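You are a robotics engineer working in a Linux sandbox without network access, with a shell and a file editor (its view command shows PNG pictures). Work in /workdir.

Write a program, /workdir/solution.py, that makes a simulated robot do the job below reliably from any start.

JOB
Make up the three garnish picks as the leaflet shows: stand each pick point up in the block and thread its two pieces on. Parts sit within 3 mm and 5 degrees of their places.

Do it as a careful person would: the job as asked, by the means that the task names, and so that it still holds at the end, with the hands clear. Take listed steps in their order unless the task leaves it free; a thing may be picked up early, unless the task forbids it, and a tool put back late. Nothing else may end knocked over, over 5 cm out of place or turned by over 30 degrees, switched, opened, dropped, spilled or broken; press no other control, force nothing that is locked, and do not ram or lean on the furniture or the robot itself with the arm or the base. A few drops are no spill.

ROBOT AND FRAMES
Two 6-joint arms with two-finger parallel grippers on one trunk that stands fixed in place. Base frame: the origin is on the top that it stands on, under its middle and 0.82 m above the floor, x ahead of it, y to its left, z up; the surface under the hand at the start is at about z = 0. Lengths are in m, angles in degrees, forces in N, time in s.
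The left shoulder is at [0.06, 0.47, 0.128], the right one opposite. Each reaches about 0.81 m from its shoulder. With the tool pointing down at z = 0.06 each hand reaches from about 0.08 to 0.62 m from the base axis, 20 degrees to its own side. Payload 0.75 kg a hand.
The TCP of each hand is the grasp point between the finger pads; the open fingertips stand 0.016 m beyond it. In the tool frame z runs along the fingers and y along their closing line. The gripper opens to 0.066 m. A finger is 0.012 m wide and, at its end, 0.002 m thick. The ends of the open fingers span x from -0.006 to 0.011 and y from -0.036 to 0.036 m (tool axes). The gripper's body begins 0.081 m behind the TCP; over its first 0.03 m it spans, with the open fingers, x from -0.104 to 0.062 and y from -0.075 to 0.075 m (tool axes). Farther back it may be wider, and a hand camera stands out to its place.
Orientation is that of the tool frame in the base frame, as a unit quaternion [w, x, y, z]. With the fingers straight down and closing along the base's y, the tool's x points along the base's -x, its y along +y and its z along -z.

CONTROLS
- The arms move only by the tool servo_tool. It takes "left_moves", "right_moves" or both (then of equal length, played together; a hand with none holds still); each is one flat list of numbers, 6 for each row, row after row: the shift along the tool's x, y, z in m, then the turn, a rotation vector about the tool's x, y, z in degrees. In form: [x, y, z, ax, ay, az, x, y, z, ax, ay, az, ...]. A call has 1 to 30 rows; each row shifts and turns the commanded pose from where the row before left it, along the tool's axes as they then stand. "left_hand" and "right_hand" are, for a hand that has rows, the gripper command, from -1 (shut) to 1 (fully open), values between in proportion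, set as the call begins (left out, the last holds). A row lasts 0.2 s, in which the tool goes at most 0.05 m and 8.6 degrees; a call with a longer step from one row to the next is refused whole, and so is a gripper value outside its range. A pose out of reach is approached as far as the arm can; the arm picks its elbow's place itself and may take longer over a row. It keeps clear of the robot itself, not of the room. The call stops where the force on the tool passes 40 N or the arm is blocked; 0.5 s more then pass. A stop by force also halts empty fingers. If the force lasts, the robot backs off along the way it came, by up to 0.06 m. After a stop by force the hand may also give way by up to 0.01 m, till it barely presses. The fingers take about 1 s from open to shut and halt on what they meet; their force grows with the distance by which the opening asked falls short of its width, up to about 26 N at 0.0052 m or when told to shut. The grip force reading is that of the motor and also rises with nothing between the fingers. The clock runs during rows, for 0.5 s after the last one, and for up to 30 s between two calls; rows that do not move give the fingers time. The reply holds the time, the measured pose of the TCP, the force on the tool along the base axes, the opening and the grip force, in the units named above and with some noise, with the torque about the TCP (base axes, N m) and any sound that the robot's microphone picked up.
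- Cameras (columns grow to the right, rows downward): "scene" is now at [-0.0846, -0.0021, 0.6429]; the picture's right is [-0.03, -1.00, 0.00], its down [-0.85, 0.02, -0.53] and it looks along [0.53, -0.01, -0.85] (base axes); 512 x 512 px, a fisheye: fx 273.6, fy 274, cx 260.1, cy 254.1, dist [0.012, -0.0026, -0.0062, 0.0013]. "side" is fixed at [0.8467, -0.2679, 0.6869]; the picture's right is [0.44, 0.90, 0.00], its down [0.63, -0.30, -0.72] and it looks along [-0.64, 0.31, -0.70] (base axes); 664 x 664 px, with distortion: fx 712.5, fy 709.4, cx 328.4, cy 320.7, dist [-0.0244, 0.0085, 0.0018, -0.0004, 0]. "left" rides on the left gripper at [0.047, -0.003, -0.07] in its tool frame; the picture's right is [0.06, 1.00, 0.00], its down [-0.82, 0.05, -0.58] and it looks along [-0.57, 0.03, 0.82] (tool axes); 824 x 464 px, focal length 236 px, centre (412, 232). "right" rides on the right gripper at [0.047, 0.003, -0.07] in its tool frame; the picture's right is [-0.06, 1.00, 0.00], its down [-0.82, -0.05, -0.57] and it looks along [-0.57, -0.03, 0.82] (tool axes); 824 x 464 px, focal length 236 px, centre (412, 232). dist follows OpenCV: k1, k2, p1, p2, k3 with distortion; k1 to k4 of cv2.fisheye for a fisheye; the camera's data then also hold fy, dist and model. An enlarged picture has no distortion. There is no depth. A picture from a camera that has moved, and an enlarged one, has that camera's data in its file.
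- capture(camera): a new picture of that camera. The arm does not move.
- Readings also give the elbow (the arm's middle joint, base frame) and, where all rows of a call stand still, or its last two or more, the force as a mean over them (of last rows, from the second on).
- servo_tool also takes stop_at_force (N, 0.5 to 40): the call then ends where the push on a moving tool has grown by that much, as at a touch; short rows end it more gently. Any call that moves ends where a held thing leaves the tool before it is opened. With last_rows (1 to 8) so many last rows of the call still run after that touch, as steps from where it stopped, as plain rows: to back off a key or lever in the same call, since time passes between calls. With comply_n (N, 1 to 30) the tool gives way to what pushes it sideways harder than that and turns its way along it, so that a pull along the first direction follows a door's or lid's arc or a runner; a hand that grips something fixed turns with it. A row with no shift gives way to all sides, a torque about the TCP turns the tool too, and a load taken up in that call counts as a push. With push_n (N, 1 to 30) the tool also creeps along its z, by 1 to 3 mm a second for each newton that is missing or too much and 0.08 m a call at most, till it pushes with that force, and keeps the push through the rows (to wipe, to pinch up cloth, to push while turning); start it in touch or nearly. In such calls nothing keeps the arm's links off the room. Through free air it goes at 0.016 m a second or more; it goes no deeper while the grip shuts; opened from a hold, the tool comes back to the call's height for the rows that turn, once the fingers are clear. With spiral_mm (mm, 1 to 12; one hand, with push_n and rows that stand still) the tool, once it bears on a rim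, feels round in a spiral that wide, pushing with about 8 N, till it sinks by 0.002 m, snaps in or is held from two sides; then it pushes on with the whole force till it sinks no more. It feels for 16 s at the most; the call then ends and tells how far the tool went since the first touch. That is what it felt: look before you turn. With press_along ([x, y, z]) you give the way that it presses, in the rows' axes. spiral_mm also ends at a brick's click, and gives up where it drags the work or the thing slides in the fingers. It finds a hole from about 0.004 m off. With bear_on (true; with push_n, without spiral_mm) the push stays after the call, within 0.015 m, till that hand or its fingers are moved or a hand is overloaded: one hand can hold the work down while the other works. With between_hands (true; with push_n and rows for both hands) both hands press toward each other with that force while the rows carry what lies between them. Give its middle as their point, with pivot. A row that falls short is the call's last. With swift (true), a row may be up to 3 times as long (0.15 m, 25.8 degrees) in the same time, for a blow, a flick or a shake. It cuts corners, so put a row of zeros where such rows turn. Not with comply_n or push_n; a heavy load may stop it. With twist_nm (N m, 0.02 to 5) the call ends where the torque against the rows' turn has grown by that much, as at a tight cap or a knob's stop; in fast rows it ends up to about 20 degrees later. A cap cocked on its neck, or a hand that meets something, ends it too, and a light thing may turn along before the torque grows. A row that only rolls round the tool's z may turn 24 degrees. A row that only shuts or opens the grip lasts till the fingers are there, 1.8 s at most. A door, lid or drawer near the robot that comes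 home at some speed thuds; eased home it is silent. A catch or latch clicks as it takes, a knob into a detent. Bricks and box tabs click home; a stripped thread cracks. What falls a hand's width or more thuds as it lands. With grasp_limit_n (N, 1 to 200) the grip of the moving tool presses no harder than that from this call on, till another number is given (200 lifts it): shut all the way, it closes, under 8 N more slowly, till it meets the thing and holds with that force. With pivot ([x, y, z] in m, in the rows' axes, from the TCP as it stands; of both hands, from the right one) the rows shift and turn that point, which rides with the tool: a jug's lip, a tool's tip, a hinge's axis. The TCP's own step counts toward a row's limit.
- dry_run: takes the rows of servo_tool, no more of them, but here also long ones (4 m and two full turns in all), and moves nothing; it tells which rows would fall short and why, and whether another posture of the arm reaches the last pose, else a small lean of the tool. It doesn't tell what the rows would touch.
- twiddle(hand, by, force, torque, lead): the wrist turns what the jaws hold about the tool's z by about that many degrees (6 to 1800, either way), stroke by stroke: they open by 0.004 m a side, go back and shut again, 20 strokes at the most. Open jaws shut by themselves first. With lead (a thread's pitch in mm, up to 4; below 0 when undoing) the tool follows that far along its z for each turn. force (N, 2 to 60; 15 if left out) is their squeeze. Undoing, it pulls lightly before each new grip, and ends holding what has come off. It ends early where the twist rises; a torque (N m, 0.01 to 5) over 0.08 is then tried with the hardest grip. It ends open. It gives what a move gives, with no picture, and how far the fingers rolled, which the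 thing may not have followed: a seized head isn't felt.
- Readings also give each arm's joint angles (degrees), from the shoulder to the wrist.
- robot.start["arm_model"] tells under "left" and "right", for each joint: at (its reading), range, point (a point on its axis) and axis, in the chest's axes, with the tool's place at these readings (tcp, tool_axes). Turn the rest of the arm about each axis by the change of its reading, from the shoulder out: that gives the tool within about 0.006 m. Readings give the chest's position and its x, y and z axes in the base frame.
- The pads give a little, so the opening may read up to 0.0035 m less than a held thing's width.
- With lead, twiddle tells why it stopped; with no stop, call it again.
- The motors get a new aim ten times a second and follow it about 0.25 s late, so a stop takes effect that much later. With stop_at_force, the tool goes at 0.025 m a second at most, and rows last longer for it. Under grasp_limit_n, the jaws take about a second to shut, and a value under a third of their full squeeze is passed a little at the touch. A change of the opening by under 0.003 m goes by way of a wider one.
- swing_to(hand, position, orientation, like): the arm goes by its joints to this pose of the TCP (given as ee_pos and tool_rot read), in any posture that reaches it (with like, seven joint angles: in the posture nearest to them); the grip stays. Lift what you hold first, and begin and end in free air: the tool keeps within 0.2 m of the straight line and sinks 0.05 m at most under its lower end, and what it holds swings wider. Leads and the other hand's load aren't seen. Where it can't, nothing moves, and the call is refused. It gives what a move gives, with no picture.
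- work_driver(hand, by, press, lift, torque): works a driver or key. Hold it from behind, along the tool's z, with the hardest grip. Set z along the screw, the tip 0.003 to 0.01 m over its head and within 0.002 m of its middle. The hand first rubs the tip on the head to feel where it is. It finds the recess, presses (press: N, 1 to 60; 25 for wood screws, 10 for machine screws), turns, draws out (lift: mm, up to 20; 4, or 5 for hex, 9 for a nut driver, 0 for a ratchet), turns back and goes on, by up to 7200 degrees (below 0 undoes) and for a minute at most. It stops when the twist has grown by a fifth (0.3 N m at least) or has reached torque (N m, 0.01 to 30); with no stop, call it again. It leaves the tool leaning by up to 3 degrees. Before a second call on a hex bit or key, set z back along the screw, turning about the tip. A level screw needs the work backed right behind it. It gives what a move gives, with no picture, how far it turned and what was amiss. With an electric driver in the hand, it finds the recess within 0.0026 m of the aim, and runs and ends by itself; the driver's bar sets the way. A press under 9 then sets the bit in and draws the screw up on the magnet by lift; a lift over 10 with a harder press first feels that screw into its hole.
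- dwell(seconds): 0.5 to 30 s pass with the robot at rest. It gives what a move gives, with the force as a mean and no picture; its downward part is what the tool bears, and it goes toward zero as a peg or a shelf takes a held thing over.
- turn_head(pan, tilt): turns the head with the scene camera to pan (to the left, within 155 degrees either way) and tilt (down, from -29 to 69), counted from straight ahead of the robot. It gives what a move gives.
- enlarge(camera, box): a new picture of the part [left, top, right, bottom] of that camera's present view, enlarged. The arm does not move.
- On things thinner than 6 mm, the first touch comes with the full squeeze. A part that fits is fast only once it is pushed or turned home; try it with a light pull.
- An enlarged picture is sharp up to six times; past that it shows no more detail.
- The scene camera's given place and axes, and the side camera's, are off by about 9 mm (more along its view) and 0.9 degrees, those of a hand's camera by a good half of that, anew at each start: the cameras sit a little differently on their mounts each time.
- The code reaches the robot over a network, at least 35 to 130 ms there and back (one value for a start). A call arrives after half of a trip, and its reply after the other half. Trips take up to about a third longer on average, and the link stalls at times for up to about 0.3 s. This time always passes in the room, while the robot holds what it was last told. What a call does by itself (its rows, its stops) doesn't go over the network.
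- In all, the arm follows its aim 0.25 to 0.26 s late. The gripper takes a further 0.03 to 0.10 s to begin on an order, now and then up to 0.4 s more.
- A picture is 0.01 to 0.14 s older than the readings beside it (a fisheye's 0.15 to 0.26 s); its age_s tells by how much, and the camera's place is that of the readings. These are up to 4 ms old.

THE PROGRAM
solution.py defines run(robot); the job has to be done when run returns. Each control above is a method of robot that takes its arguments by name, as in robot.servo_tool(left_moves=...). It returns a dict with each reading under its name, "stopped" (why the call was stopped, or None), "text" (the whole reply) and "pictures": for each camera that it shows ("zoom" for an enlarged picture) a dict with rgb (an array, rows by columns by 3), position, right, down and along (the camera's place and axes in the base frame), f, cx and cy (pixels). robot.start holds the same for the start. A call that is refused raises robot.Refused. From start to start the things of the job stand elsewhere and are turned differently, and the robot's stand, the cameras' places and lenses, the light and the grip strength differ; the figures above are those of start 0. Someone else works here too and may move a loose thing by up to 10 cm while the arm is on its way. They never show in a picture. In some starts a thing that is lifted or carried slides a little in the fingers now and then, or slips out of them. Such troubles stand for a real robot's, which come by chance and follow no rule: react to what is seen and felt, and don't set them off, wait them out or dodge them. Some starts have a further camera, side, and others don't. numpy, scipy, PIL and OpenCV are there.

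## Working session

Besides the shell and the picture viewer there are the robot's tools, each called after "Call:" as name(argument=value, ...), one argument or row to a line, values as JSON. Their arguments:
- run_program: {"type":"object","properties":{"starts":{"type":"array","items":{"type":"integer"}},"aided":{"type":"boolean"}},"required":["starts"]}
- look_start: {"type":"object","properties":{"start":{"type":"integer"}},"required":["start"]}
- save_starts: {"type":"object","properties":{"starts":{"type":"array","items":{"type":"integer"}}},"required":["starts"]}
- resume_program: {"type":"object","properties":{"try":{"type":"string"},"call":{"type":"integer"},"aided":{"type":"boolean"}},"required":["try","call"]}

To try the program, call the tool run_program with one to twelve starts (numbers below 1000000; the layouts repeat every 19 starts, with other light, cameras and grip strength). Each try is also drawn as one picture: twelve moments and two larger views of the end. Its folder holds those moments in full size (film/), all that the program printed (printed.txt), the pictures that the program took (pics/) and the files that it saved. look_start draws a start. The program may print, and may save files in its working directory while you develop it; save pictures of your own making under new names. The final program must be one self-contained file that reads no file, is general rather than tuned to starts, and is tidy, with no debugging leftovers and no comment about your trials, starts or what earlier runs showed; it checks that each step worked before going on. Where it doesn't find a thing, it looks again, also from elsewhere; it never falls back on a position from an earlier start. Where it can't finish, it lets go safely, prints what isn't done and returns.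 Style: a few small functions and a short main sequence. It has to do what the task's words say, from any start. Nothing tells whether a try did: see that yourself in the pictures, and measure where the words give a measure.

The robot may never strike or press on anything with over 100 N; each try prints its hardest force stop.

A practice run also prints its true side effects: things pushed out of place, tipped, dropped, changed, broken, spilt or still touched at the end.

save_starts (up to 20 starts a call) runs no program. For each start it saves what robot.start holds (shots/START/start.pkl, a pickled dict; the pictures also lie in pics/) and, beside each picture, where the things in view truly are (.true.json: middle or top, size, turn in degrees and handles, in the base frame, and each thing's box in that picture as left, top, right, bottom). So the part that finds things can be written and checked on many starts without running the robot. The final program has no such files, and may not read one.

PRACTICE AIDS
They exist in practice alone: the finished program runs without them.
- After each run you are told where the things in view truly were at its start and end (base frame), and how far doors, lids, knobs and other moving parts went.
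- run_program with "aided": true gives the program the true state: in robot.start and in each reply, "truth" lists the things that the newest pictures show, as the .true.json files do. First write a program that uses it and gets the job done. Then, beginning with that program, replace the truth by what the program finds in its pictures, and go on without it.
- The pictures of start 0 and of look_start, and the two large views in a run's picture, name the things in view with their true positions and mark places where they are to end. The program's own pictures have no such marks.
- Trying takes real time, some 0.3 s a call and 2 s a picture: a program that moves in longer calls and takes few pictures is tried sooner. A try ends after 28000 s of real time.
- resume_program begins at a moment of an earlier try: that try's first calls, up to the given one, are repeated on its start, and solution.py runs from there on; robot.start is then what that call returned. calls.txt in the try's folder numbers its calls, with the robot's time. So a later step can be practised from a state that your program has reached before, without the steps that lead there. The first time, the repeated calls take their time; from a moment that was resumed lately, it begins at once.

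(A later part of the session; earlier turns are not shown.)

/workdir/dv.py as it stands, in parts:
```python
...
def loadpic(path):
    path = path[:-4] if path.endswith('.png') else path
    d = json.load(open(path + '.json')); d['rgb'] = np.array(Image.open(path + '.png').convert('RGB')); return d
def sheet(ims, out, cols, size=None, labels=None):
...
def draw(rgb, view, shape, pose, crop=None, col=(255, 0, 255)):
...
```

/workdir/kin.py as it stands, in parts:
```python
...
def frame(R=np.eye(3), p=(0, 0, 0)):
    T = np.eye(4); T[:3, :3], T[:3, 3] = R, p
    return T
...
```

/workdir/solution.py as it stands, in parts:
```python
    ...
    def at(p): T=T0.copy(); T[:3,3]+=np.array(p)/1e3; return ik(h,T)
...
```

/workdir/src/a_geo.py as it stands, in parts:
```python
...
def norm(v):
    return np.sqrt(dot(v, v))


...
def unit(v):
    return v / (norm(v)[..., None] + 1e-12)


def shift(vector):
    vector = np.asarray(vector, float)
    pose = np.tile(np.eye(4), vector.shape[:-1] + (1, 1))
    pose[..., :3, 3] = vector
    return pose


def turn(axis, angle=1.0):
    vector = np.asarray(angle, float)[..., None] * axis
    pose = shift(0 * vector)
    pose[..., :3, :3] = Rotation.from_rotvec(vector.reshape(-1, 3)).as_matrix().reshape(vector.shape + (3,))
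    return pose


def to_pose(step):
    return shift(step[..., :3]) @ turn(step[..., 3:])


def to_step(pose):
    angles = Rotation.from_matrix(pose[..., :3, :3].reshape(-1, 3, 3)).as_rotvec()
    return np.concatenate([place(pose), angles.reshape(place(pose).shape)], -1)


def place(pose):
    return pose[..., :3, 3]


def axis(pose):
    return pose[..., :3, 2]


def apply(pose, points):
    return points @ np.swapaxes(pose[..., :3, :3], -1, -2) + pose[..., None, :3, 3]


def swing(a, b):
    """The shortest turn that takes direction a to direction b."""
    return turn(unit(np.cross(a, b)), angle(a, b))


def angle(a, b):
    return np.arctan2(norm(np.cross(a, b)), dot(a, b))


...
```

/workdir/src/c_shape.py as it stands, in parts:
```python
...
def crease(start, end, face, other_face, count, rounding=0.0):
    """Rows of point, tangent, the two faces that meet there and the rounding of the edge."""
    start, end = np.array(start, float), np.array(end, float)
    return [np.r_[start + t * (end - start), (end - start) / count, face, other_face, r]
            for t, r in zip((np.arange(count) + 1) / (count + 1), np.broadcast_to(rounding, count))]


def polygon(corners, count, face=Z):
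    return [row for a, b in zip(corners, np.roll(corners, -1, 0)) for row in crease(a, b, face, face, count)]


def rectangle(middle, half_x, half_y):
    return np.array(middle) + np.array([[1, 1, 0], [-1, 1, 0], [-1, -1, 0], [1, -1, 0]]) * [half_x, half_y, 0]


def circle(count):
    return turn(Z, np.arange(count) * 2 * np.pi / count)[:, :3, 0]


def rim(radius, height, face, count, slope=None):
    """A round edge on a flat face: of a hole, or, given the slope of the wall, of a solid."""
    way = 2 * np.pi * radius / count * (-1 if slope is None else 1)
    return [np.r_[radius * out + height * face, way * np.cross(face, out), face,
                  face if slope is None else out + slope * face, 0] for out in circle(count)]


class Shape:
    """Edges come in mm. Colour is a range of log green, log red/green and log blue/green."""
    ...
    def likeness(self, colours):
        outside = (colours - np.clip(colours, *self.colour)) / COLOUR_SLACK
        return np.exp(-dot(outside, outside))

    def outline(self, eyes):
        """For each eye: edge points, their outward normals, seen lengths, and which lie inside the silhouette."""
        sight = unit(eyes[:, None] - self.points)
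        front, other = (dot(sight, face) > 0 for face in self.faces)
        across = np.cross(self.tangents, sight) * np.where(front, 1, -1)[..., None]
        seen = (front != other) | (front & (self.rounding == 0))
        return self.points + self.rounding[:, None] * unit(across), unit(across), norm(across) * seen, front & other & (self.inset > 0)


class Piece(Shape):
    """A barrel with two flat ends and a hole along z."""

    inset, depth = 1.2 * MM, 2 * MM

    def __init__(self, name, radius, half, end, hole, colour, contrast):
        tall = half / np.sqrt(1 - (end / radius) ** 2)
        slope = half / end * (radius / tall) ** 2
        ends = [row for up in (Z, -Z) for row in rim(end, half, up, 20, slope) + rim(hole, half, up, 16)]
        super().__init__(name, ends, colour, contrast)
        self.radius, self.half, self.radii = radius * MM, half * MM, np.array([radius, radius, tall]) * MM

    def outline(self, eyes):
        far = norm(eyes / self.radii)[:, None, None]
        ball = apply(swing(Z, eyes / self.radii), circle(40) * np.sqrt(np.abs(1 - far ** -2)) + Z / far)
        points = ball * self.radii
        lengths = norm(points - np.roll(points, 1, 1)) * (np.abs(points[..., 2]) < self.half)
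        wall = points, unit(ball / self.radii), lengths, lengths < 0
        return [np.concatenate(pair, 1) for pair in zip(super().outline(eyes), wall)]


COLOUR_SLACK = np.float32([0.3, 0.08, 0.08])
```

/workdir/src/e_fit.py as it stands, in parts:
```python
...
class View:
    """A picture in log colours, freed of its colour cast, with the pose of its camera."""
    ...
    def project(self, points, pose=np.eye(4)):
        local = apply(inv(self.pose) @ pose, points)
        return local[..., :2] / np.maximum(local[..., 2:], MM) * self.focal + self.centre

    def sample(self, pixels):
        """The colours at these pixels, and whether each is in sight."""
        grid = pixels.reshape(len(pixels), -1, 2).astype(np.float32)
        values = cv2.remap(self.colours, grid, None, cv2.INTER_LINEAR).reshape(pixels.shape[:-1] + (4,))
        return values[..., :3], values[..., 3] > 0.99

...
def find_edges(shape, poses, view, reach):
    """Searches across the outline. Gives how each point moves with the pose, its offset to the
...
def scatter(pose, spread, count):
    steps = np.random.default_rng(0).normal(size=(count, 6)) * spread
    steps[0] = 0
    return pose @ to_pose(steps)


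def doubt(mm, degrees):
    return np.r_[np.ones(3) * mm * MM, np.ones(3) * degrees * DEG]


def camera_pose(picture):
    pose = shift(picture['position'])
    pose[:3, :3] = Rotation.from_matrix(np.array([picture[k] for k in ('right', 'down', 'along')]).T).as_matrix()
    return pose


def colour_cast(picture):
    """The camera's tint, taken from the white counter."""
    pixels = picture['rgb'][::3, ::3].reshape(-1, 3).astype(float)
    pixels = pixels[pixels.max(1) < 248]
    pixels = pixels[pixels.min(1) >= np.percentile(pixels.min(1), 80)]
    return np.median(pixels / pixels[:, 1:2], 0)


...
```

```bash
cd /workdir; cat > dimfit.py <<'E'
def dimfit(make,x,groups,sig=3,reach=(1.5,1,.7,.5,.3,.3,.2)):
    """groups: list of [pose,[(view,arg)]]"""
    x=np.array(x,float); x0=x.copy()
    for r in reach:
        A=[];b=[];back=[]
        for g in groups:
            T=g[0]; JJ=[];GG=[];oo=[]
            for v,arg in g[1]:
                sh=make(x,arg); J,o,st,l,step=[a[0] for a in find_edges(sh,T[None],v,r*MM)]; eye=place(inv(T)@v.pose)[None]; p,n=sh.outline(eye)[:2]
                G=np.array([dot(make(x+.01*e,arg).outline(eye)[0]-p,n)[0]/.01 for e in np.eye(len(x))]).T; w=np.sqrt(st*(l>0)/(1+(o/step/3)**2)**2)/step*3
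                JJ.append(J*w[:,None]); GG.append(G*w[:,None]); oo.append(o*w)
            J,G,o=np.vstack(JJ+[np.diag(1/g[2])]),np.vstack(GG+[np.zeros((6,len(x)))]),np.concatenate(oo+[np.zeros(6)]); Ji=np.linalg.pinv(J)
            A.append(G-J@(Ji@G)); b.append(o-J@(Ji@o)); back.append((Ji,G,o))
        A=np.vstack(A+[np.eye(len(x))/sig]); b=np.concatenate(b+[(x0-x)/sig]); dx=np.linalg.lstsq(A,b)[0]; x=x+dx
        for g,(Ji,G,o) in zip(groups,back): g[0]=g[0]@to_pose(Ji@(o-G@dx))
        print(x,'%.2f'%b.std())
    return x
E
cat > t5.py <<'E'
from dv import *
for f in ('src/a_geo','src/c_shape','src/e_fit','dimfit'): exec(open(f'{f}.py').read())
M=pickle.load(open('v/M.pkl','rb'))
def fingers(x,w):
    line=np.array([[-25.9+x[0],6.1+x[1],-53],[-2+x[2],x[6],16],[7.5,x[6],16],[7.5,1.35+x[3],16],[14.5+x[4],29.8+x[5],-31.5]]); rows=[]
    for s in(1,-1):
        c=((line+Y*w/2)*[1,s,1])[::s]
        for a,b in zip(c,c[1:]): rows+=crease(a,b,-Z,-Z,int(np.clip(norm(b-a)*1.5,2,12)))
    return Shape('f',rows,[(2,4.4),(-.12,.12),(-.12,.12)])
def V(p,h): return View(p,M[h],np.ones(3))
g=[[shift([0,.0024,.0003]),[(V(loadpic(f'runs/003_start4/pics/0{i+k}_{n}'),'right'),w) for i,w in ((72,65.8),(75,33),(79,13)) for k,n in enumerate(('right','zoom'))],doubt(10,.05)]]
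x=dimfit(fingers,np.zeros(7),g); print(to_step(g[0][0])*1e3)
ims=[]
for run in ('004_start0','004_start7'):
    blk,out=pickle.load(open(f'runs/{run}/views.pkl','rb'))
    for h in('left','right'):
        ps=[o[2] for o in out if o[0]==h]; w=[o[1][2][h+'_grip_width'] for o in out if o[0]==h]; sh=fingers(x,np.mean(w)*1e3)
        for p in ps[:3]:
            v=V(p,h); T,q=fit(sh,[v],scatter(np.eye(4),doubt(6,0),60),.005,doubt(10,.3)); print(run,h,np.mean(w),'%.2f'%q,to_step(inv(M[h])@inv(T)@M[h])/doubt(1,1))
        ims.append(draw(p['rgb'],v,sh,T))
sheet(ims,'v/m.png',2)
E
python t5.py
```

```text
[0.47 1.37 1.45 3.22 0.84 0.54 0.99] 0.41
[-1.81  2.94  2.13  6.21  0.91 -1.01  1.49] 0.61
[-2.05  3.24  2.24  6.66  1.38 -2.35  1.91] 0.60
[-4.81  4.16  2.52  6.67  1.22 -2.41  2.05] 0.67
[-7.1   4.87  2.3   6.35  1.15 -2.43  2.11] 0.63
[-7.98  5.07  1.92  6.29  0.93 -2.27  2.17] 0.58
[-7.46  4.96  1.4   6.13  1.07 -2.48  2.28] 0.58
[-2.69  2.71  2.6   5.98  0.23 -2.5 ]
004_start0 left 0.06610000000000002 0.09 [ -1.4  -14.8    6.56   0.05  -0.01  -0.05]
004_start0 left 0.06610000000000002 0.10 [  0.98 -10.5    7.99   0.04  -0.     0.02]
004_start0 left 0.06610000000000002 0.10 [-7.6  15.95  3.57  0.04 -0.02 -0.04]
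004_start0 right 0.06610000000000002 0.13 [ 4.23  0.54 -8.78  0.06  0.02  0.03]
004_start0 right 0.06610000000000002 0.16 [  0.93  -0.58 -17.72   0.04   0.03   0.1 ]
004_start0 right 0.06610000000000002 0.12 [  4.64  10.26 -18.18   0.02  -0.01   0.  ]
004_start7 left 0.06610000000000002 0.11 [  4.15 -21.88   3.41   0.05  -0.04  -0.07]
004_start7 left 0.06610000000000002 0.09 [  1.1  -14.07  15.38   0.03   0.01   0.1 ]
004_start7 left 0.06610000000000002 0.06 [  0.6  -15.57  19.38   0.06  -0.02  -0.07]
004_start7 right 0.06590000000000001 0.08 [  0.71 -11.77  25.37   0.05   0.01   0.11]
004_start7 right 0.06590000000000001 0.14 [ -3.78 -18.43   8.27   0.02   0.01  -0.04]
004_start7 right 0.06590000000000001 0.06 [  0.38 -11.79  24.83   0.02   0.01   0.14]
```

```bash
cd /workdir; sed -i 's/\[::s\]/[::-s]/' t5.py; python t5.py
```

```text
[-1.43  0.92 -0.31  0.1   2.69 -7.92 -0.02] 1.49
[-1.49  0.97 -0.38  0.04  2.33 -6.9  -0.04] 1.01
[-1.49  0.96 -0.42  0.04  2.33 -6.84 -0.06] 1.09
[-1.5   0.96 -0.43  0.03  2.38 -6.87 -0.06] 1.12
[-1.49  0.96 -0.43  0.02  2.38 -6.86 -0.06] 1.12
[-1.47  0.95 -0.43  0.02  2.39 -6.87 -0.06] 1.12
[-1.47  0.95 -0.43  0.02  2.4  -6.86 -0.06] 1.12
[ 0.05  2.54  0.24  6.32  0.65 -4.52]
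004_start0 left 0.06610000000000002 0.75 [ 0.74 -2.01 -7.59 -0.16  0.14 -0.09]
004_start0 left 0.06610000000000002 0.75 [ 0.98 -2.   -7.62 -0.18  0.02 -0.13]
004_start0 left 0.06610000000000002 0.84 [ 0.81 -1.84 -7.8  -0.13  0.09 -0.17]
004_start0 right 0.06610000000000002 0.90 [  3.65  -5.25 -11.61  -0.07  -0.11  -0.07]
004_start0 right 0.06610000000000002 0.66 [  3.67  -5.14 -11.61   0.02  -0.11  -0.05]
004_start0 right 0.06610000000000002 0.88 [  3.58  -5.27 -11.56  -0.06  -0.12  -0.12]
004_start7 left 0.06610000000000002 0.74 [ 0.98 -1.76 -3.07  0.13  0.12  0.19]
004_start7 left 0.06610000000000002 0.70 [ 1.1  -1.77 -3.11  0.1   0.07  0.14]
004_start7 left 0.06610000000000002 0.81 [ 1.09 -1.71 -3.15  0.1   0.06  0.11]
004_start7 right 0.06590000000000001 0.81 [ 0.96  0.48  5.56 -0.03 -0.11  0.19]
004_start7 right 0.06590000000000001 0.78 [ 1.08  0.49  5.45 -0.03 -0.19  0.17]
004_start7 right 0.06590000000000001 0.86 [ 1.09  0.4   5.59 -0.1  -0.23  0.15]
```

```bash
cd /workdir; cat > t6.py <<'E'
from dv import *
for f in ('src/a_geo','src/c_shape','src/e_fit','dimfit'): exec(open(f'{f}.py').read())
def pick(x,_=None):
    a,H,r,rs,c0,rt=x; a=a-r; rows=[]
    for n in circle(4):
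        t=np.cross(Z,n)
        rows+=crease(a*(n+t)+r*Z,a*(n+t)+(H-r)*Z,n,t,8,r)+crease(a*(n-t)+r*Z,a*(n+t)+r*Z,n,-Z,5,r)+crease(a*(n+t)+(H-r)*Z,a*(n-t)+(H-r)*Z,n,Z,5,r)
    for s in(X,-X):
        rows+=crease((H+2)*Z,c0*Z,s,-s,18,rs)+crease(c0*Z,104*Z,s,-s,4,rs+(rt-rs)*np.arange(1,5)/5)
    rows+=crease(104*Z-X*.01,104*Z+X*.01,Y,Y,1)+crease(104*Z+X*.01,104*Z-X*.01,-Y,-Y,1)
    return Shape('p',rows,[(3.5,6),(0,.3),(-.7,-.25)])
V=pickle.load(open('runs/005_start0/views.pkl','rb')); c=colour_cast(V['picks_w']); print(c)
vs=[View(V[k],camera_pose(V['picks_w']),c) for k in('picks_w','picks_0','picks_1','picks_2')]
x=[6,26,1,1.7,94,.3]; sh=pick(x); G=[]
for y in(.208,.25):
    T0=shift([.235,y,.016])@turn(Z,-90*DEG)@turn(X,-90*DEG)
    T,q=fit(sh,vs[:1],scatter(T0,doubt(8,3),100),.008,doubt(10,5)); T,q2=fit(sh,vs,T[None],.001,doubt(10,5)); print(q,q2,to_step(inv(T0)@T)/doubt(1,1)); G.append([T,[(v,0) for v in vs],doubt(10,10)])
x=dimfit(pick,x,G,1,(.7,.5,.3,.3,.2,.2)); sh=pick(x)
ims=[]
for k,v in zip(('picks_w','picks_0','picks_1','picks_2'),vs):
    im=V[k]['rgb']
    for g in G: im=draw(im,v,sh,g[0])
    ims.append(im)
    p,n,l,i=sh.outline(place(inv(G[0][0])@v.pose)[None]); C,ok=v.sample(v.project(p-1*MM*n,G[0][0])); print(np.percentile(C[ok&(l>0)],[3,15,50,85,97],axis=0).T.ravel())
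sheet(ims,'v/m.png',2)
E
python t6.py
```

```text
[1.03 1.   0.99]
0.7299448563208352 0.5905115739386496 [15.62 18.86 -3.85 -6.37  2.9   6.4 ]
0.6594044040606466 0.45384320509557236 [12.98  9.14  1.02  1.07  0.53  0.1 ]
[ 6.16 26.15  0.32  1.6  94.    0.64] 1.20
[ 6.13 25.99 -0.12  1.6  94.    0.74] 1.07
[ 6.1  25.8  -0.38  1.6  94.    0.76] 1.08
[ 6.1  25.75 -0.51  1.6  94.    0.77] 1.08
[ 6.08 25.62 -0.65  1.6  94.    0.77] 1.09
[ 6.1  25.58 -0.69  1.6  94.    0.76] 1.09
[ 4.18  4.56  4.92  5.05  5.11  0.06  0.1   0.12  0.14  0.16 -0.36 -0.34 -0.29 -0.27 -0.25]
[ 4.19  4.51  4.96  5.12  5.16 -0.05  0.13  0.15  0.16  0.18 -0.42 -0.38 -0.35 -0.3  -0.22]
[ 4.32  4.35  5.03  5.15  5.17 -0.09  0.01  0.15  0.17  0.18 -0.43 -0.41 -0.35 -0.28 -0.2 ]
[ 4.83  4.87  4.95  5.06  5.08  0.14  0.15  0.16  0.16  0.17 -0.41 -0.4  -0.36 -0.33 -0.29]
```

View /workdir/v/m.png

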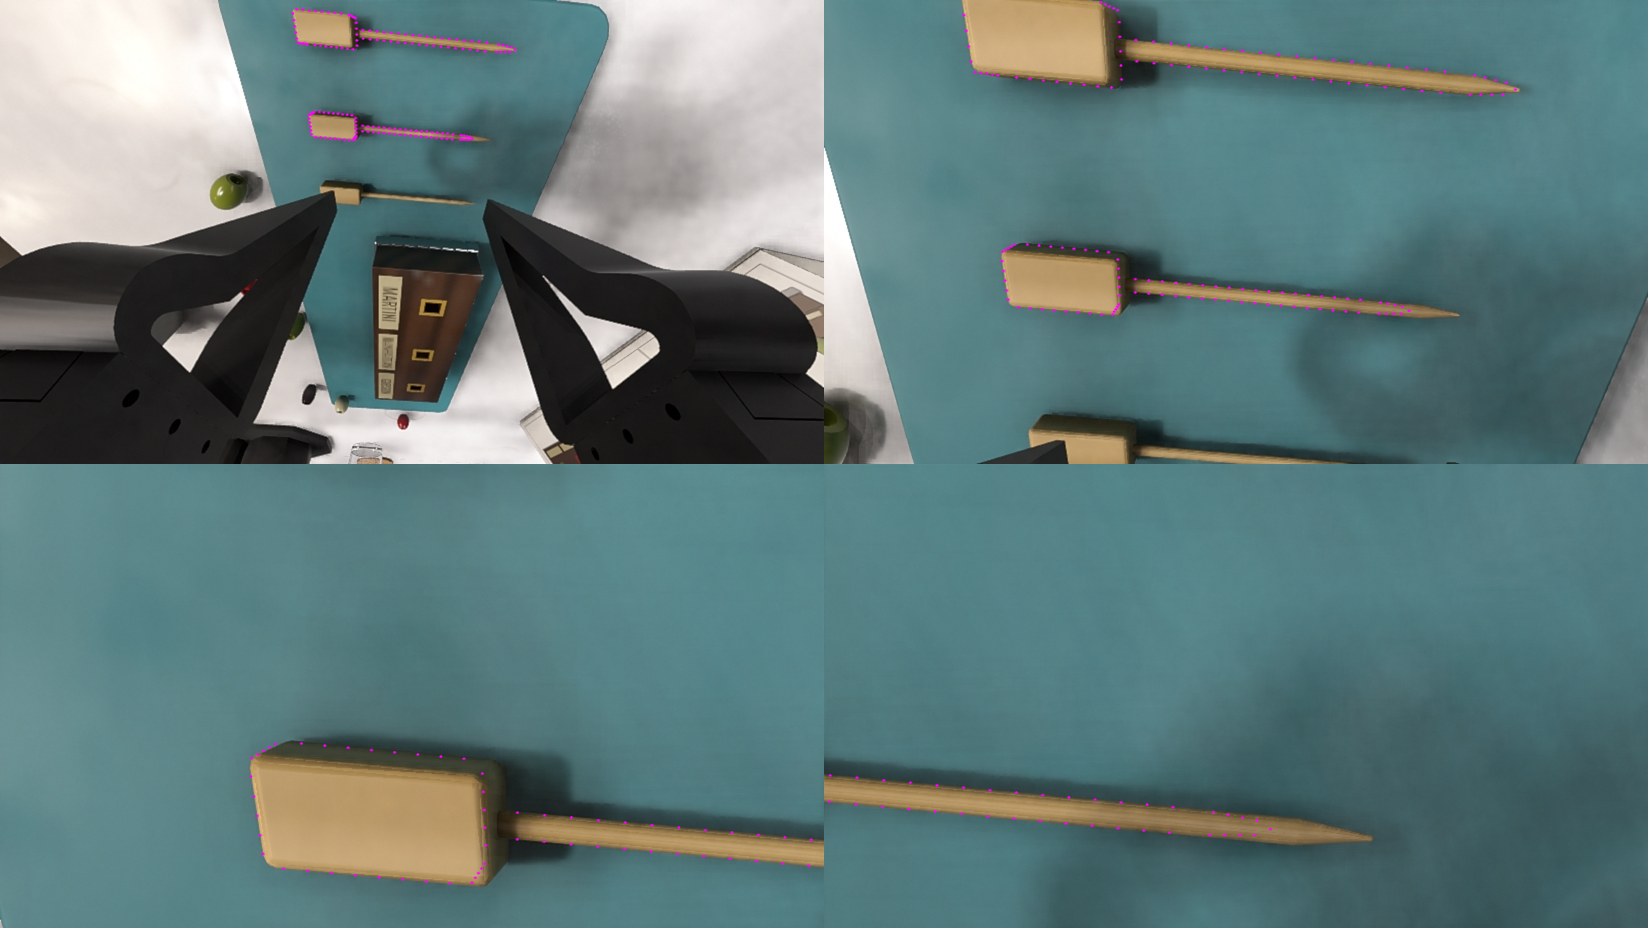

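```bash
cd /workdir; sed -i 's/x=\[6,26,1,1.7,94,.3\]/x=[6,22,1,1.5,95,.25]/; s/\[(3.5,6),(0,.3),(-.7,-.25)\]/[(3.5,6),(-.15,.25),(-.6,-.2)]/' t6.py; python t6.py
```

```text
[1.03 1.   0.99]
0.7299696978916976 0.5428697534323174 [11.55  1.2   3.27 -0.38  1.15 -6.83]
0.7478244818610563 0.5500607967053583 [13.26  6.17  2.63  5.92  0.64 -0.15]
[ 5.67 21.74 -0.91  1.4  95.   -0.63] 1.11
[ 5.49 22.14 -1.15  1.43 95.   -0.3 ] 0.97
[ 5.36 22.06 -1.61  1.45 95.    0.05] 0.97
[ 5.31 22.05 -2.02  1.45 95.    0.15] 0.87
[ 5.35 22.1  -1.93  1.46 95.    0.25] 0.85
[ 5.33 22.07 -1.98  1.46 95.    0.28] 0.81
[ 4.14  4.53  4.91  5.07  5.1  -0.07  0.06  0.12  0.14  0.16 -0.36 -0.33 -0.3  -0.24 -0.1 ]
[ 4.18  4.53  4.96  5.13  5.17 -0.07  0.06  0.15  0.16  0.17 -0.41 -0.38 -0.34 -0.24 -0.2 ]
[ 4.3   4.33  5.02  5.15  5.17 -0.09 -0.08  0.15  0.17  0.18 -0.44 -0.41 -0.34 -0.21 -0.19]
[ 4.57  4.8   4.89  5.06  5.08  0.04  0.15  0.16  0.17  0.17 -0.41 -0.4  -0.35 -0.31 -0.2 ]
```

View /workdir/v/m.png

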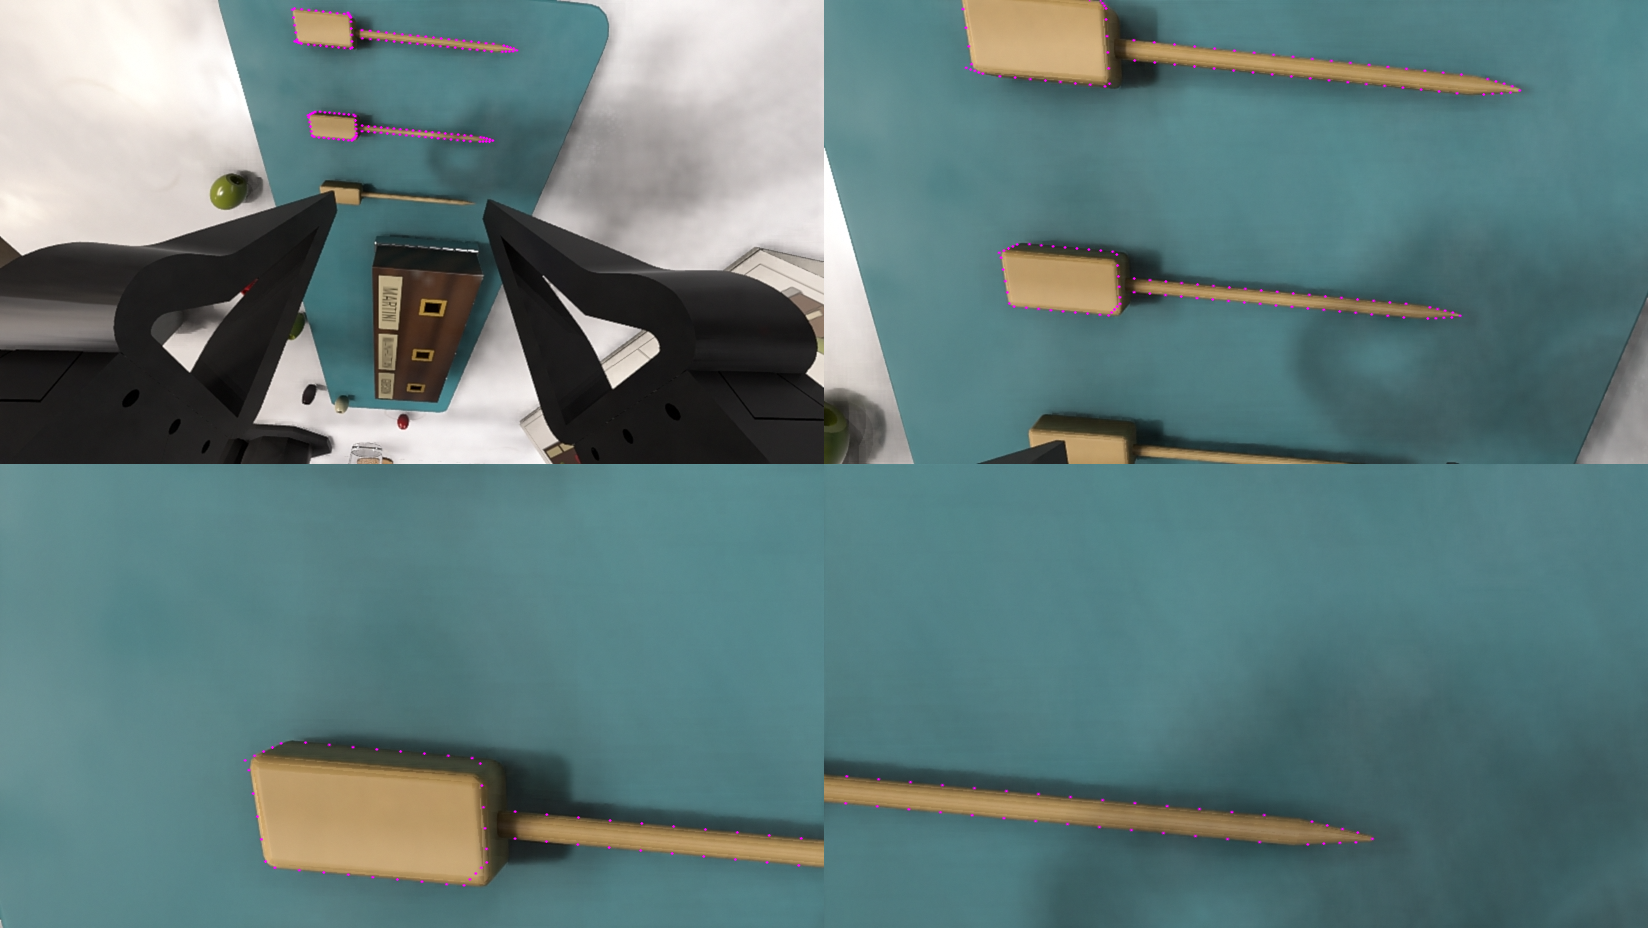

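```bash
cd /workdir; python - <<'E'
s=open('src/c_shape.py').read()
a=s.index("        seen = (front != other)"); b=s.index("class Piece")
s=s[:a]+'''        inner = front & other & (dot(*self.faces) < 0.99)
        bulge = unit(np.where(inner[..., None], sum(self.faces), across)) * self.rounding[:, None]
        return self.points + bulge, unit(across), norm(across) * (front | other), inner


'''+s[b:]
s=s.replace("face if slope is None else out + slope * face, 0]","0.9 * face if slope is None else unit(out + slope * face), 0]")
open('src/c_shape.py','w').write(s)
E
sed -i 's/x=\[6,22,1,1.5,95,.25\]/x=[6,24,1,1.5,95,.25]/; s/(-.6,-.2)\])/(-.6,-.15)],.08)/; s/x=dimfit(pick,x,G,1,/x=dimfit(pick,x,G,np.array([.1,1,.1,1,1,1]),/; s/doubt(10,5)); print/doubt(10,5)); T,q2=fit(sh,vs,scatter(T,doubt(1,1)*[1,1,1,1,1,4],60),.001,doubt(10,5)); print/' t6.py; python t6.py; python - <<'E'
from PIL import Image
a=Image.open('/workdir/v/m.png'); W=Image.new('RGB',(1600,900)); W.paste(a.crop((220,720,620,900)).resize((1200,540),Image.BICUBIC),(0,0)); W.paste(a.crop((980,220,1500,340)).resize((1560,360),Image.BICUBIC),(0,540)); W.paste(a.crop((1260,790,1393,880)).resize((400,270),Image.BICUBIC),(1200,0)); W.save('/workdir/v/m2.png')
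E
```

```text
[1.03 1.   0.99]
0.7871738517840055 0.7252953839765378 [12.57  5.53  2.16 -4.29  1.94 -3.42]
0.7438117340083511 0.7074851111300802 [13.41  2.18  2.94 -6.31  0.25  2.15]
[ 5.95 24.23  0.71  1.49 95.    0.73] 1.22
[ 5.97 24.37  0.64  1.49 95.    0.72] 1.15
[ 6.02 24.63  0.82  1.49 95.    0.72] 1.11
[ 6.03 24.86  0.85  1.49 95.    0.7 ] 1.14
[ 6.07 25.05  1.03  1.49 95.    0.71] 1.10
[ 6.06 25.2   1.05  1.49 95.    0.72] 1.18
[ 3.91  4.15  4.79  5.06  5.1  -0.12 -0.    0.11  0.14  0.15 -0.36 -0.33 -0.29 -0.23 -0.12]
[ 4.04  4.18  4.87  5.09  5.15 -0.14 -0.06  0.15  0.16  0.17 -0.4  -0.38 -0.32 -0.2  -0.16]
[ 4.09  4.31  4.94  5.11  5.16 -0.11 -0.09  0.14  0.16  0.17 -0.42 -0.4  -0.31 -0.2  -0.17]
[ 4.8   4.84  4.91  5.06  5.09  0.14  0.15  0.16  0.17  0.17 -0.41 -0.4  -0.35 -0.31 -0.3 ]
```

View /workdir/v/m2.png

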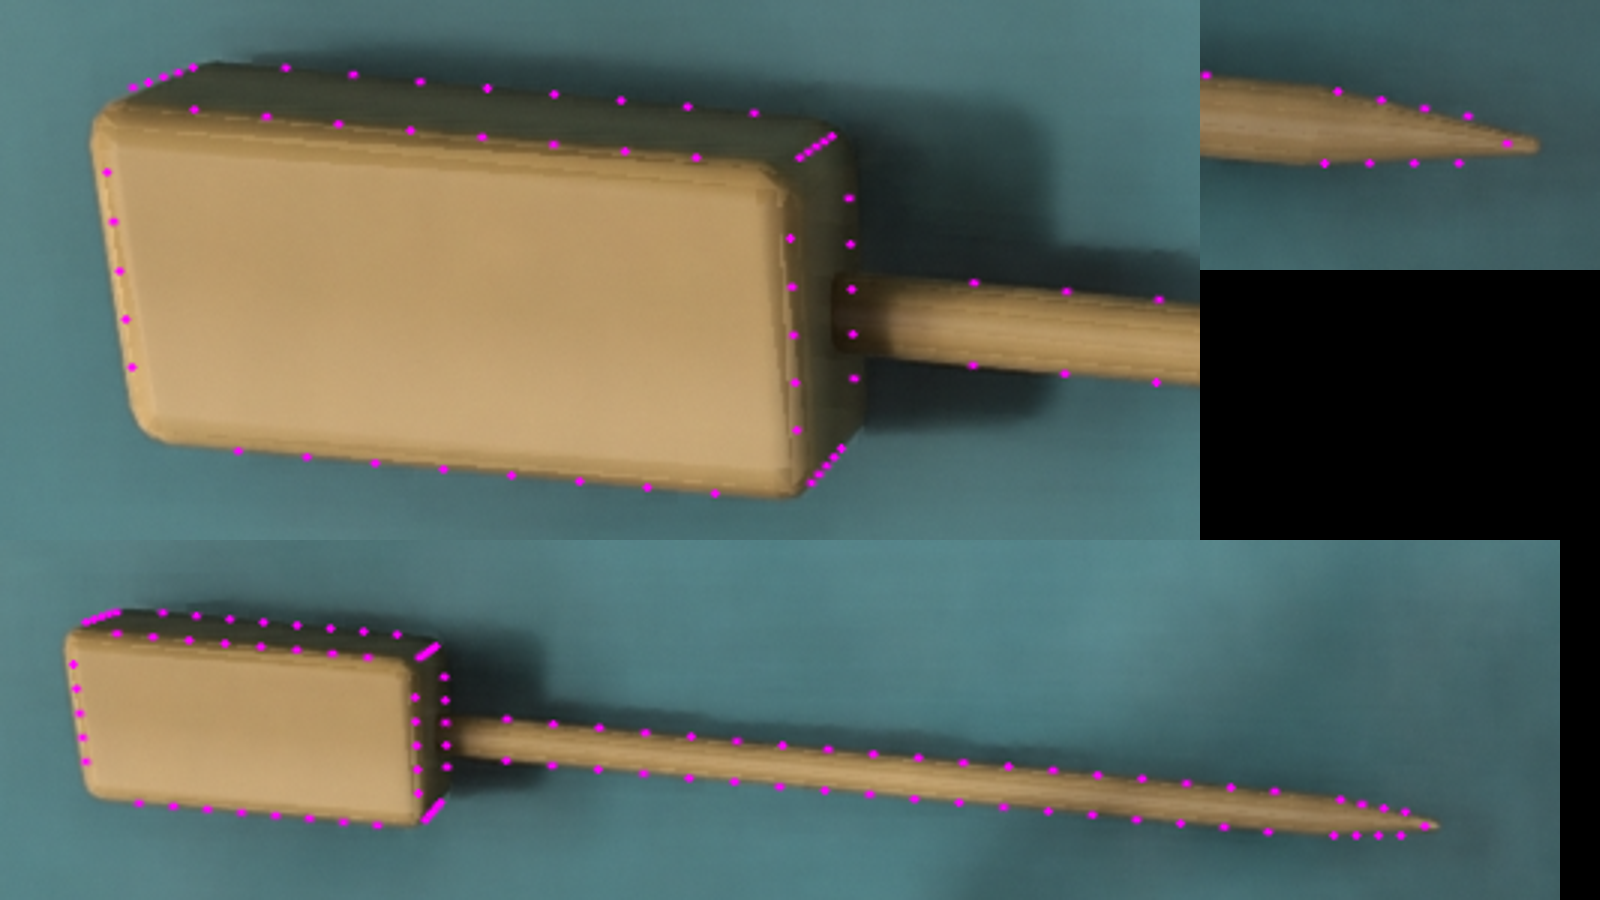

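```bash
cd /workdir; python - <<'E'
s=open('t6.py').read()
s=s.replace("a,H,r,rs,c0,rt=x","a,H,r,rs,k,rt,L=x").replace("crease((H+2)*Z,c0*Z,s,-s,18,rs)+crease(c0*Z,104*Z,s,-s,4,rs+(rt-rs)*np.arange(1,5)/5)","crease((H+2)*Z,96*Z,s,-s,18,rs)+crease(97*Z,106*Z,s,-s,5,rt+k*(9-1.5*np.arange(1,6)))").replace("104*Z","L*Z")
s=s.replace("x=[6,24,1,1.5,95,.25]","x=[6,26,1,1.5,.14,.25,106]").replace("np.array([.1,1,.1,1,1,1])","np.array([.02,.02,.3,1,1,1,3])")
open('t6.py','w').write(s)
E
python t6.py | head -9
```

```text
[1.03 1.   0.99]
0.8274404789835248 0.7409766181330852 [12.48  5.23  1.41 -4.55  1.99 -3.5 ]
0.8340769420039152 0.7367029833889627 [13.08  9.17  1.07  2.08  0.52  1.07]
[  6.03  25.99   1.56   1.48   0.12   0.36 106.  ] 1.27
[  6.08  25.98   2.15   1.47   0.11   0.4  105.77] 1.23
[  6.11  25.98   2.46   1.47   0.12   0.37 105.96] 1.27
[  6.11  25.98   2.5    1.47   0.11   0.36 106.28] 1.29
[  6.11  25.98   2.48   1.47   0.11   0.36 106.74] 1.26
[  6.12  25.98   2.64   1.47   0.11   0.4  106.62] 1.33
```

```bash
cd /workdir; cat > src/b_kin.py <<'E'


# ---- Kinematics of an arm, from its shoulder ----

UPPER_ARM, FOREARM, WRIST = np.array([0.05955, 0, 0.3]), 0.3, 0.1997
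JOINT_RANGE = np.array([[-168, -98, 17, -165, 14, -168], [168, 66, 172, 165, 122, 168]]) * DEG
PARKED = np.array([0, -30, 100, 0, 110, 0]) * DEG


def forward(joints):
    a, b, c, d, e, f = np.moveaxis(joints, -1, 0)
    return (turn(Z, a) @ turn(Y, b) @ shift(UPPER_ARM) @ turn(Y, c) @ shift(FOREARM * Z)
            @ turn(Z, d) @ turn(Y, e) @ turn(Z, f) @ shift(WRIST * Z))


def inverse(pose):
    x, y, z = np.moveaxis(place(pose) - WRIST * axis(pose), -1, 0)
    span, upper, kink = np.sqrt(x * x + y * y + z * z), norm(UPPER_ARM), angle(UPPER_ARM, Z)
    rise = np.arccos(np.clip((upper ** 2 + span ** 2 - FOREARM ** 2) / (2 * upper * span), -1, 1))
    bend = np.arccos(np.clip((span ** 2 - upper ** 2 - FOREARM ** 2) / (2 * upper * FOREARM), -1, 1))
    a, b, c = np.arctan2(y, x), np.arctan2(np.hypot(x, y), z) - rise - kink, bend + kink
    rest = turn(Y, -b - c) @ turn(Z, -a) @ pose
    return np.stack([a, b, c, np.arctan2(rest[..., 1, 2], rest[..., 0, 2]), angle(axis(rest), Z),
                     np.arctan2(rest[..., 2, 1], -rest[..., 2, 0])], -1)
E
cat >> src/c_shape.py <<'E'
E
python - <<'E'
s=open('/workdir/src/c_shape.py').read()
s=s.replace('''def rim(''','''def box(half_x, half_y, height, rounding, count):
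    rows, corners = [], rectangle(rounding * Z, half_x - rounding, half_y - rounding)
    for a, b in zip(corners, np.roll(corners, -1, 0)):
        wall, up = np.cross(unit(b - a), Z), (height - 2 * rounding) * Z
        rows += crease(a, b, wall, -Z, count, rounding) + crease(b + up, a + up, wall, Z, count, rounding)
        rows += crease(b, b + up, wall, unit(b - a), round(height / 3), rounding)
    return rows


def rim(''')
s=s.replace('''

COLOUR_SLACK = np.float32([0.3, 0.08, 0.08])
''','').replace("/ COLOUR_SLACK","/ np.float32([0.3, 0.08, 0.08])")
open('/workdir/src/c_shape.py','w').write(s)
E
cat > src/d_things.py <<'E'


def block_edges():
    rows = []
    for x, y, _ in SOCKETS / MM:
        rows += polygon(rectangle([x, y, 0], 9.4, 9.4), 6) + polygon(rectangle([x, y, 0], 6.4, 6.4)[::-1], 4)
        rows += polygon(rectangle([x, -25, 0.35], 31, 8), 7)
    return rows


def pick_edges():
    rows, tip = box(6, 6, HANDLE / MM, 1, 5), PICK_LENGTH / MM * Z
    for side in (X, -X):
        rows += crease(HANDLE / MM * Z, tip - 9 * Z, side, -side, 20, 1.5)
        rows += crease(tip - 9 * Z, tip, side, -side, 5, np.linspace(1.25, 0.45, 5))
        rows += crease(tip - side, tip + side, np.cross(Z, side), np.cross(Z, side), 1)
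    return rows


def finger_corners(corners, opening):
    """The given corners of one finger (mm), for both fingers in the tool frame."""
    return [(corners * MM + opening / 2 * Y) * [1, side, 1] for side in (1, -1)]


def fingers(opening):
    left, right = finger_corners(FINGER[:5], opening)
    rows = [row for line in (left[::-1] / MM, right / MM) for a, b in zip(line, line[1:])
            for row in crease(a, b, -Z, -Z, min(12, int(2 * norm(b - a))))]
    return Shape('fingers', rows, [(2, 4.4), (-0.15, 0.12), (-0.12, 0.12)])


SOCKETS = np.array([[-70, 8, 0], [0, 8, 0], [70, 8, 0]]) * MM
SOCKET_DEPTH, BLOCK_HEIGHT, BOARD_HEIGHT, HANDLE, PICK_LENGTH = np.array([18, 36, 10, 26, 106]) * MM
FINGER = np.array([[-27.2, 7.05, -53.3], [-2.2, 0, 15.7], [7.7, 0, 15.7], [7.7, 1.37, 15.7], [17.1, 22.9, -31.8],
                   [18.7, 5.7, -38.3], [-27, 30, -53]])
KNUCKLE = np.array([[x, y, z] for x, z in ((19, -37), (26, -45), (27, -58), (15, -78), (-30, -78), (-28, -56))
                    for y in (6.8, 45)])

BLOCK = Shape('block', block_edges(), [(4.6, 6), (-0.05, 0.3), (-1.2, -0.14)])
BOARD = Shape('board', box(250, 95, 10, 1.5, 40), [(3.5, 6), (-1.5, -0.25), (-0.1, 0.25)])
PICK = Shape('pick', pick_edges(), [(3.6, 6), (-0.12, 0.28), (-0.6, -0.18)], 0.08)
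GREEN = Piece('green olive', 10.2, 13.1, [(2, 6), (-0.25, 0.03), (-3, -0.35)], 0.12)
BLACK = Piece('black olive', 9.8, 12, [(2, 4.5), (0.06, 0.35), (0, 0.15)], 0.12)
CHERRY = Piece('cherry', 11, 10, [(2, 6), (0.5, 3), (-0.1, 0.35)], 0.12)
ONION = Piece('onion', 10.5, 9.75, [(4.4, 6), (-0.02, 0.09), (-0.35, -0.16)], 0.06)
LEAFLET = Shape('leaflet', [row for x in (-138, 0, 138) for row in polygon(rectangle([x, 0, 0], 60, 23), 12)],
                [(2, 5), (0.08, 0.5), (-0.3, -0.03)])
GLASS = Shape('glass', polygon(41 * circle(48), 1) + polygon(39 * circle(48)[::-1], 1),
              [(2, 4.9), (-0.1, 0.1), (-0.1, 0.1)])
E
sed -i 's/def __init__(self, name, radius, half, end, hole, colour, contrast):/def __init__(self, name, radius, half, colour, contrast, end=6.3, hole=4):/' src/c_shape.py
cat > src/f_spot.py <<'E'


CELL = 2 * MM
COUNTER = np.stack(np.meshgrid(np.arange(0, 0.74, CELL), np.arange(-0.8, 0.55, CELL), 0, indexing='ij'), -1)[:, :, 0]
LYING = turn(Y, 90 * DEG) @ shift(-PICK_LENGTH / 2 * Z)


def spot(shape, views, height, inside, outside, turns=90, posture=np.eye(4)):
    """Matches the shape's outline on a plan of the counter at this height. Yields match and pose, best first."""
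    samples = [view.sample(view.project(COUNTER + height * Z)) for view in views]
    plan = sum(shape.likeness(colours) * seen for colours, seen in samples) / np.maximum(sum(s[1] for s in samples), 1)
    plan = cv2.GaussianBlur(plan.astype(np.float32), (0, 0), 0.7)
    points, normals, lengths, inner = (part[0] for part in shape.outline(apply(inv(posture), 100 * Z[None])))
    probes = np.r_[points - inside * normals, points + outside * normals]
    weights = np.r_[lengths * ~inner, -lengths * ~inner] / (lengths * ~inner).sum()
    poses, matches = turn(Z, np.arange(turns) * 2 * np.pi / turns) @ posture, []
    for cells in np.round(apply(poses, probes)[..., :2] / CELL).astype(int):
        kernel = np.zeros(2 * np.abs(cells).max(0) + 1, np.float32)
        np.add.at(kernel, tuple((cells + np.abs(cells).max(0)).T), weights)
        matches.append(cv2.filter2D(plan, -1, kernel, borderType=cv2.BORDER_REPLICATE).astype(np.float16))
    best = np.max(matches, 0)
    while best.max() > 0.1:
        cell = np.unravel_index(best.argmax(), best.shape)
        yield best[cell], shift(COUNTER[cell] + height * Z) @ poses[np.argmax([match[cell] for match in matches])]
        best[norm(COUNTER - COUNTER[cell]) < 17 * MM] = 0
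E
cat > t7.py <<'E'
from dv import *
from itertools import islice
for f in ('a_geo','b_kin','c_shape','d_things','e_fit','f_spot'): exec(open(f'src/{f}.py').read())
def yaw(T): return np.arctan2(T[1,0],T[0,0])/DEG
for s in (3,6,17,21):
    V=pickle.load(open(f'runs/006_start{s}/views.pkl','rb')); c=colour_cast(V['scene']); tr=V['truth']
    vs=[View(V['tile%d'%i],camera_pose(V['scene']),c) for i in range(6)]; t0=time.time()
    m,T=next(spot(BOARD,vs,.005,.008,.008)); T,q=fit(BOARD,vs,scatter(T,doubt(5,1),20),.01,doubt(20,3))
    C=vs[0].pose; K=shift(place(C))@swing(axis(T),Z)@shift(-place(C)); K=shift(-place(K@T)*Z)@K
    for v in vs: v.pose=K@C
    g=lambda n:[t for t in tr if n in t['name']]
    print('start',s,'board',m,q,place(K@T)*1e3-np.array(g('board')[0]['centre'])*1e3,yaw(K@T),g('board')[0]['yaw'],to_step(inv(C)@K@C)/doubt(1,1),time.time()-t0)
    m,T=next(spot(BLOCK,vs,.042,.0015,.003)); T,q=fit(BLOCK,vs,scatter(T,doubt(3,2),40),.004,doubt(20,10)); t=g('block')[0]
    print(' block',m,q,place(T@shift(-.018*Z))*1e3-np.array(t['centre'])*1e3,yaw(T),t['yaw'],axis(T)/DEG,t['tilt'])
    print(' leaflet',[(m,place(T),yaw(T)) for m,T in islice(spot(LEAFLET,vs,.04,.008,.008),2)],g('leaflet'))
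    print(' glass',[(m,place(T)) for m,T in islice(spot(GLASS,vs,.092,.001,.004,1),2)],g('tumbler'))
    print(' pick',[('%.2f'%m,place(T)[:2]) for m,T in islice(spot(PICK,vs,.016,.0015,.004,90,LYING),5)],[t['centre'] for t in g('bamboo')])
    for sh in (GREEN,BLACK,CHERRY,ONION): print(' ',sh.name,[('%.2f'%m,place(T)[:2]) for m,T in islice(spot(sh,vs,.017,.005,.007,1),4)],[t['centre'] for t in g(sh.name)])
    print(time.time()-t0)
E
python t7.py | sed 's/array//g; s/np.float..//g'
```

```text
Traceback (most recent call last):
  File "/workdir/t7.py", line 12, in <module>
    print('start',s,'board',m,q,place(K@T)*1e3-np.array(g('board')[0]['centre'])*1e3,yaw(K@T),g('board')[0]['yaw'],to_step(inv(C)@K@C)/doubt(1,1),time.time()-t0)
                                                        ~~~~~~~~~~^^^
IndexError: list index out of range
```

```bash
cd /workdir; python - <<'E'
import pickle,json
V=pickle.load(open('runs/006_start3/views.pkl','rb')); print([t['name'] for t in V['truth']]); 
print([ (t['name'],t.get('centre'),t.get('size')) for t in json.load(open('shots/3/pics/000_scene.true.json'))['things']])
E
```

```text
['pick block', 'bamboo pick', 'green olive', 'black olive', 'bamboo pick', 'pitted cherry', 'pitted cherry', 'bamboo pick', 'pearl onion', 'green olive', 'tumbler', 'shot glass', 'coaster', 'shot glass', 'soda button', 'coaster']
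[('pick block', [0.259, 0.041, 0.027], [0.22, 0.08, 0.036]), ('bamboo pick', [0.287, 0.166, 0.016], [0.012, 0.012, 0.104]), ('green olive', [0.208, -0.059, 0.023], [0.02, 0.02, 0.026]), ('black olive', [0.14, -0.144, 0.012], [0.02, 0.02, 0.024]), ('bamboo pick', [0.287, 0.208, 0.016], [0.012, 0.012, 0.104]), ('pitted cherry', [0.31, -0.09, 0.02], [0.022, 0.022, 0.02]), ('pitted cherry', [0.177, -0.117, 0.01], [0.022, 0.022, 0.02]), ('bamboo pick', [0.287, 0.25, 0.016], [0.012, 0.012, 0.104]), ('pearl onion', [0.151, -0.1, 0.01], [0.021, 0.021, 0.02]), ('green olive', [0.165, -0.218, 0.013], [0.02, 0.02, 0.026]), ('teal garnish board', [0.29, 0.02, 0.005], [0.5, 0.19, 0.01]), ('garnish leaflet', [0.572, -0.046, 0.133], [0.42, 0.193, 0.265]), ('tumbler', [0.245, -0.49, 0.046], [0.08, 0.078, 0.092]), ('top tool unit drawer', [0.18, -0.022, -0.128], None)]
```

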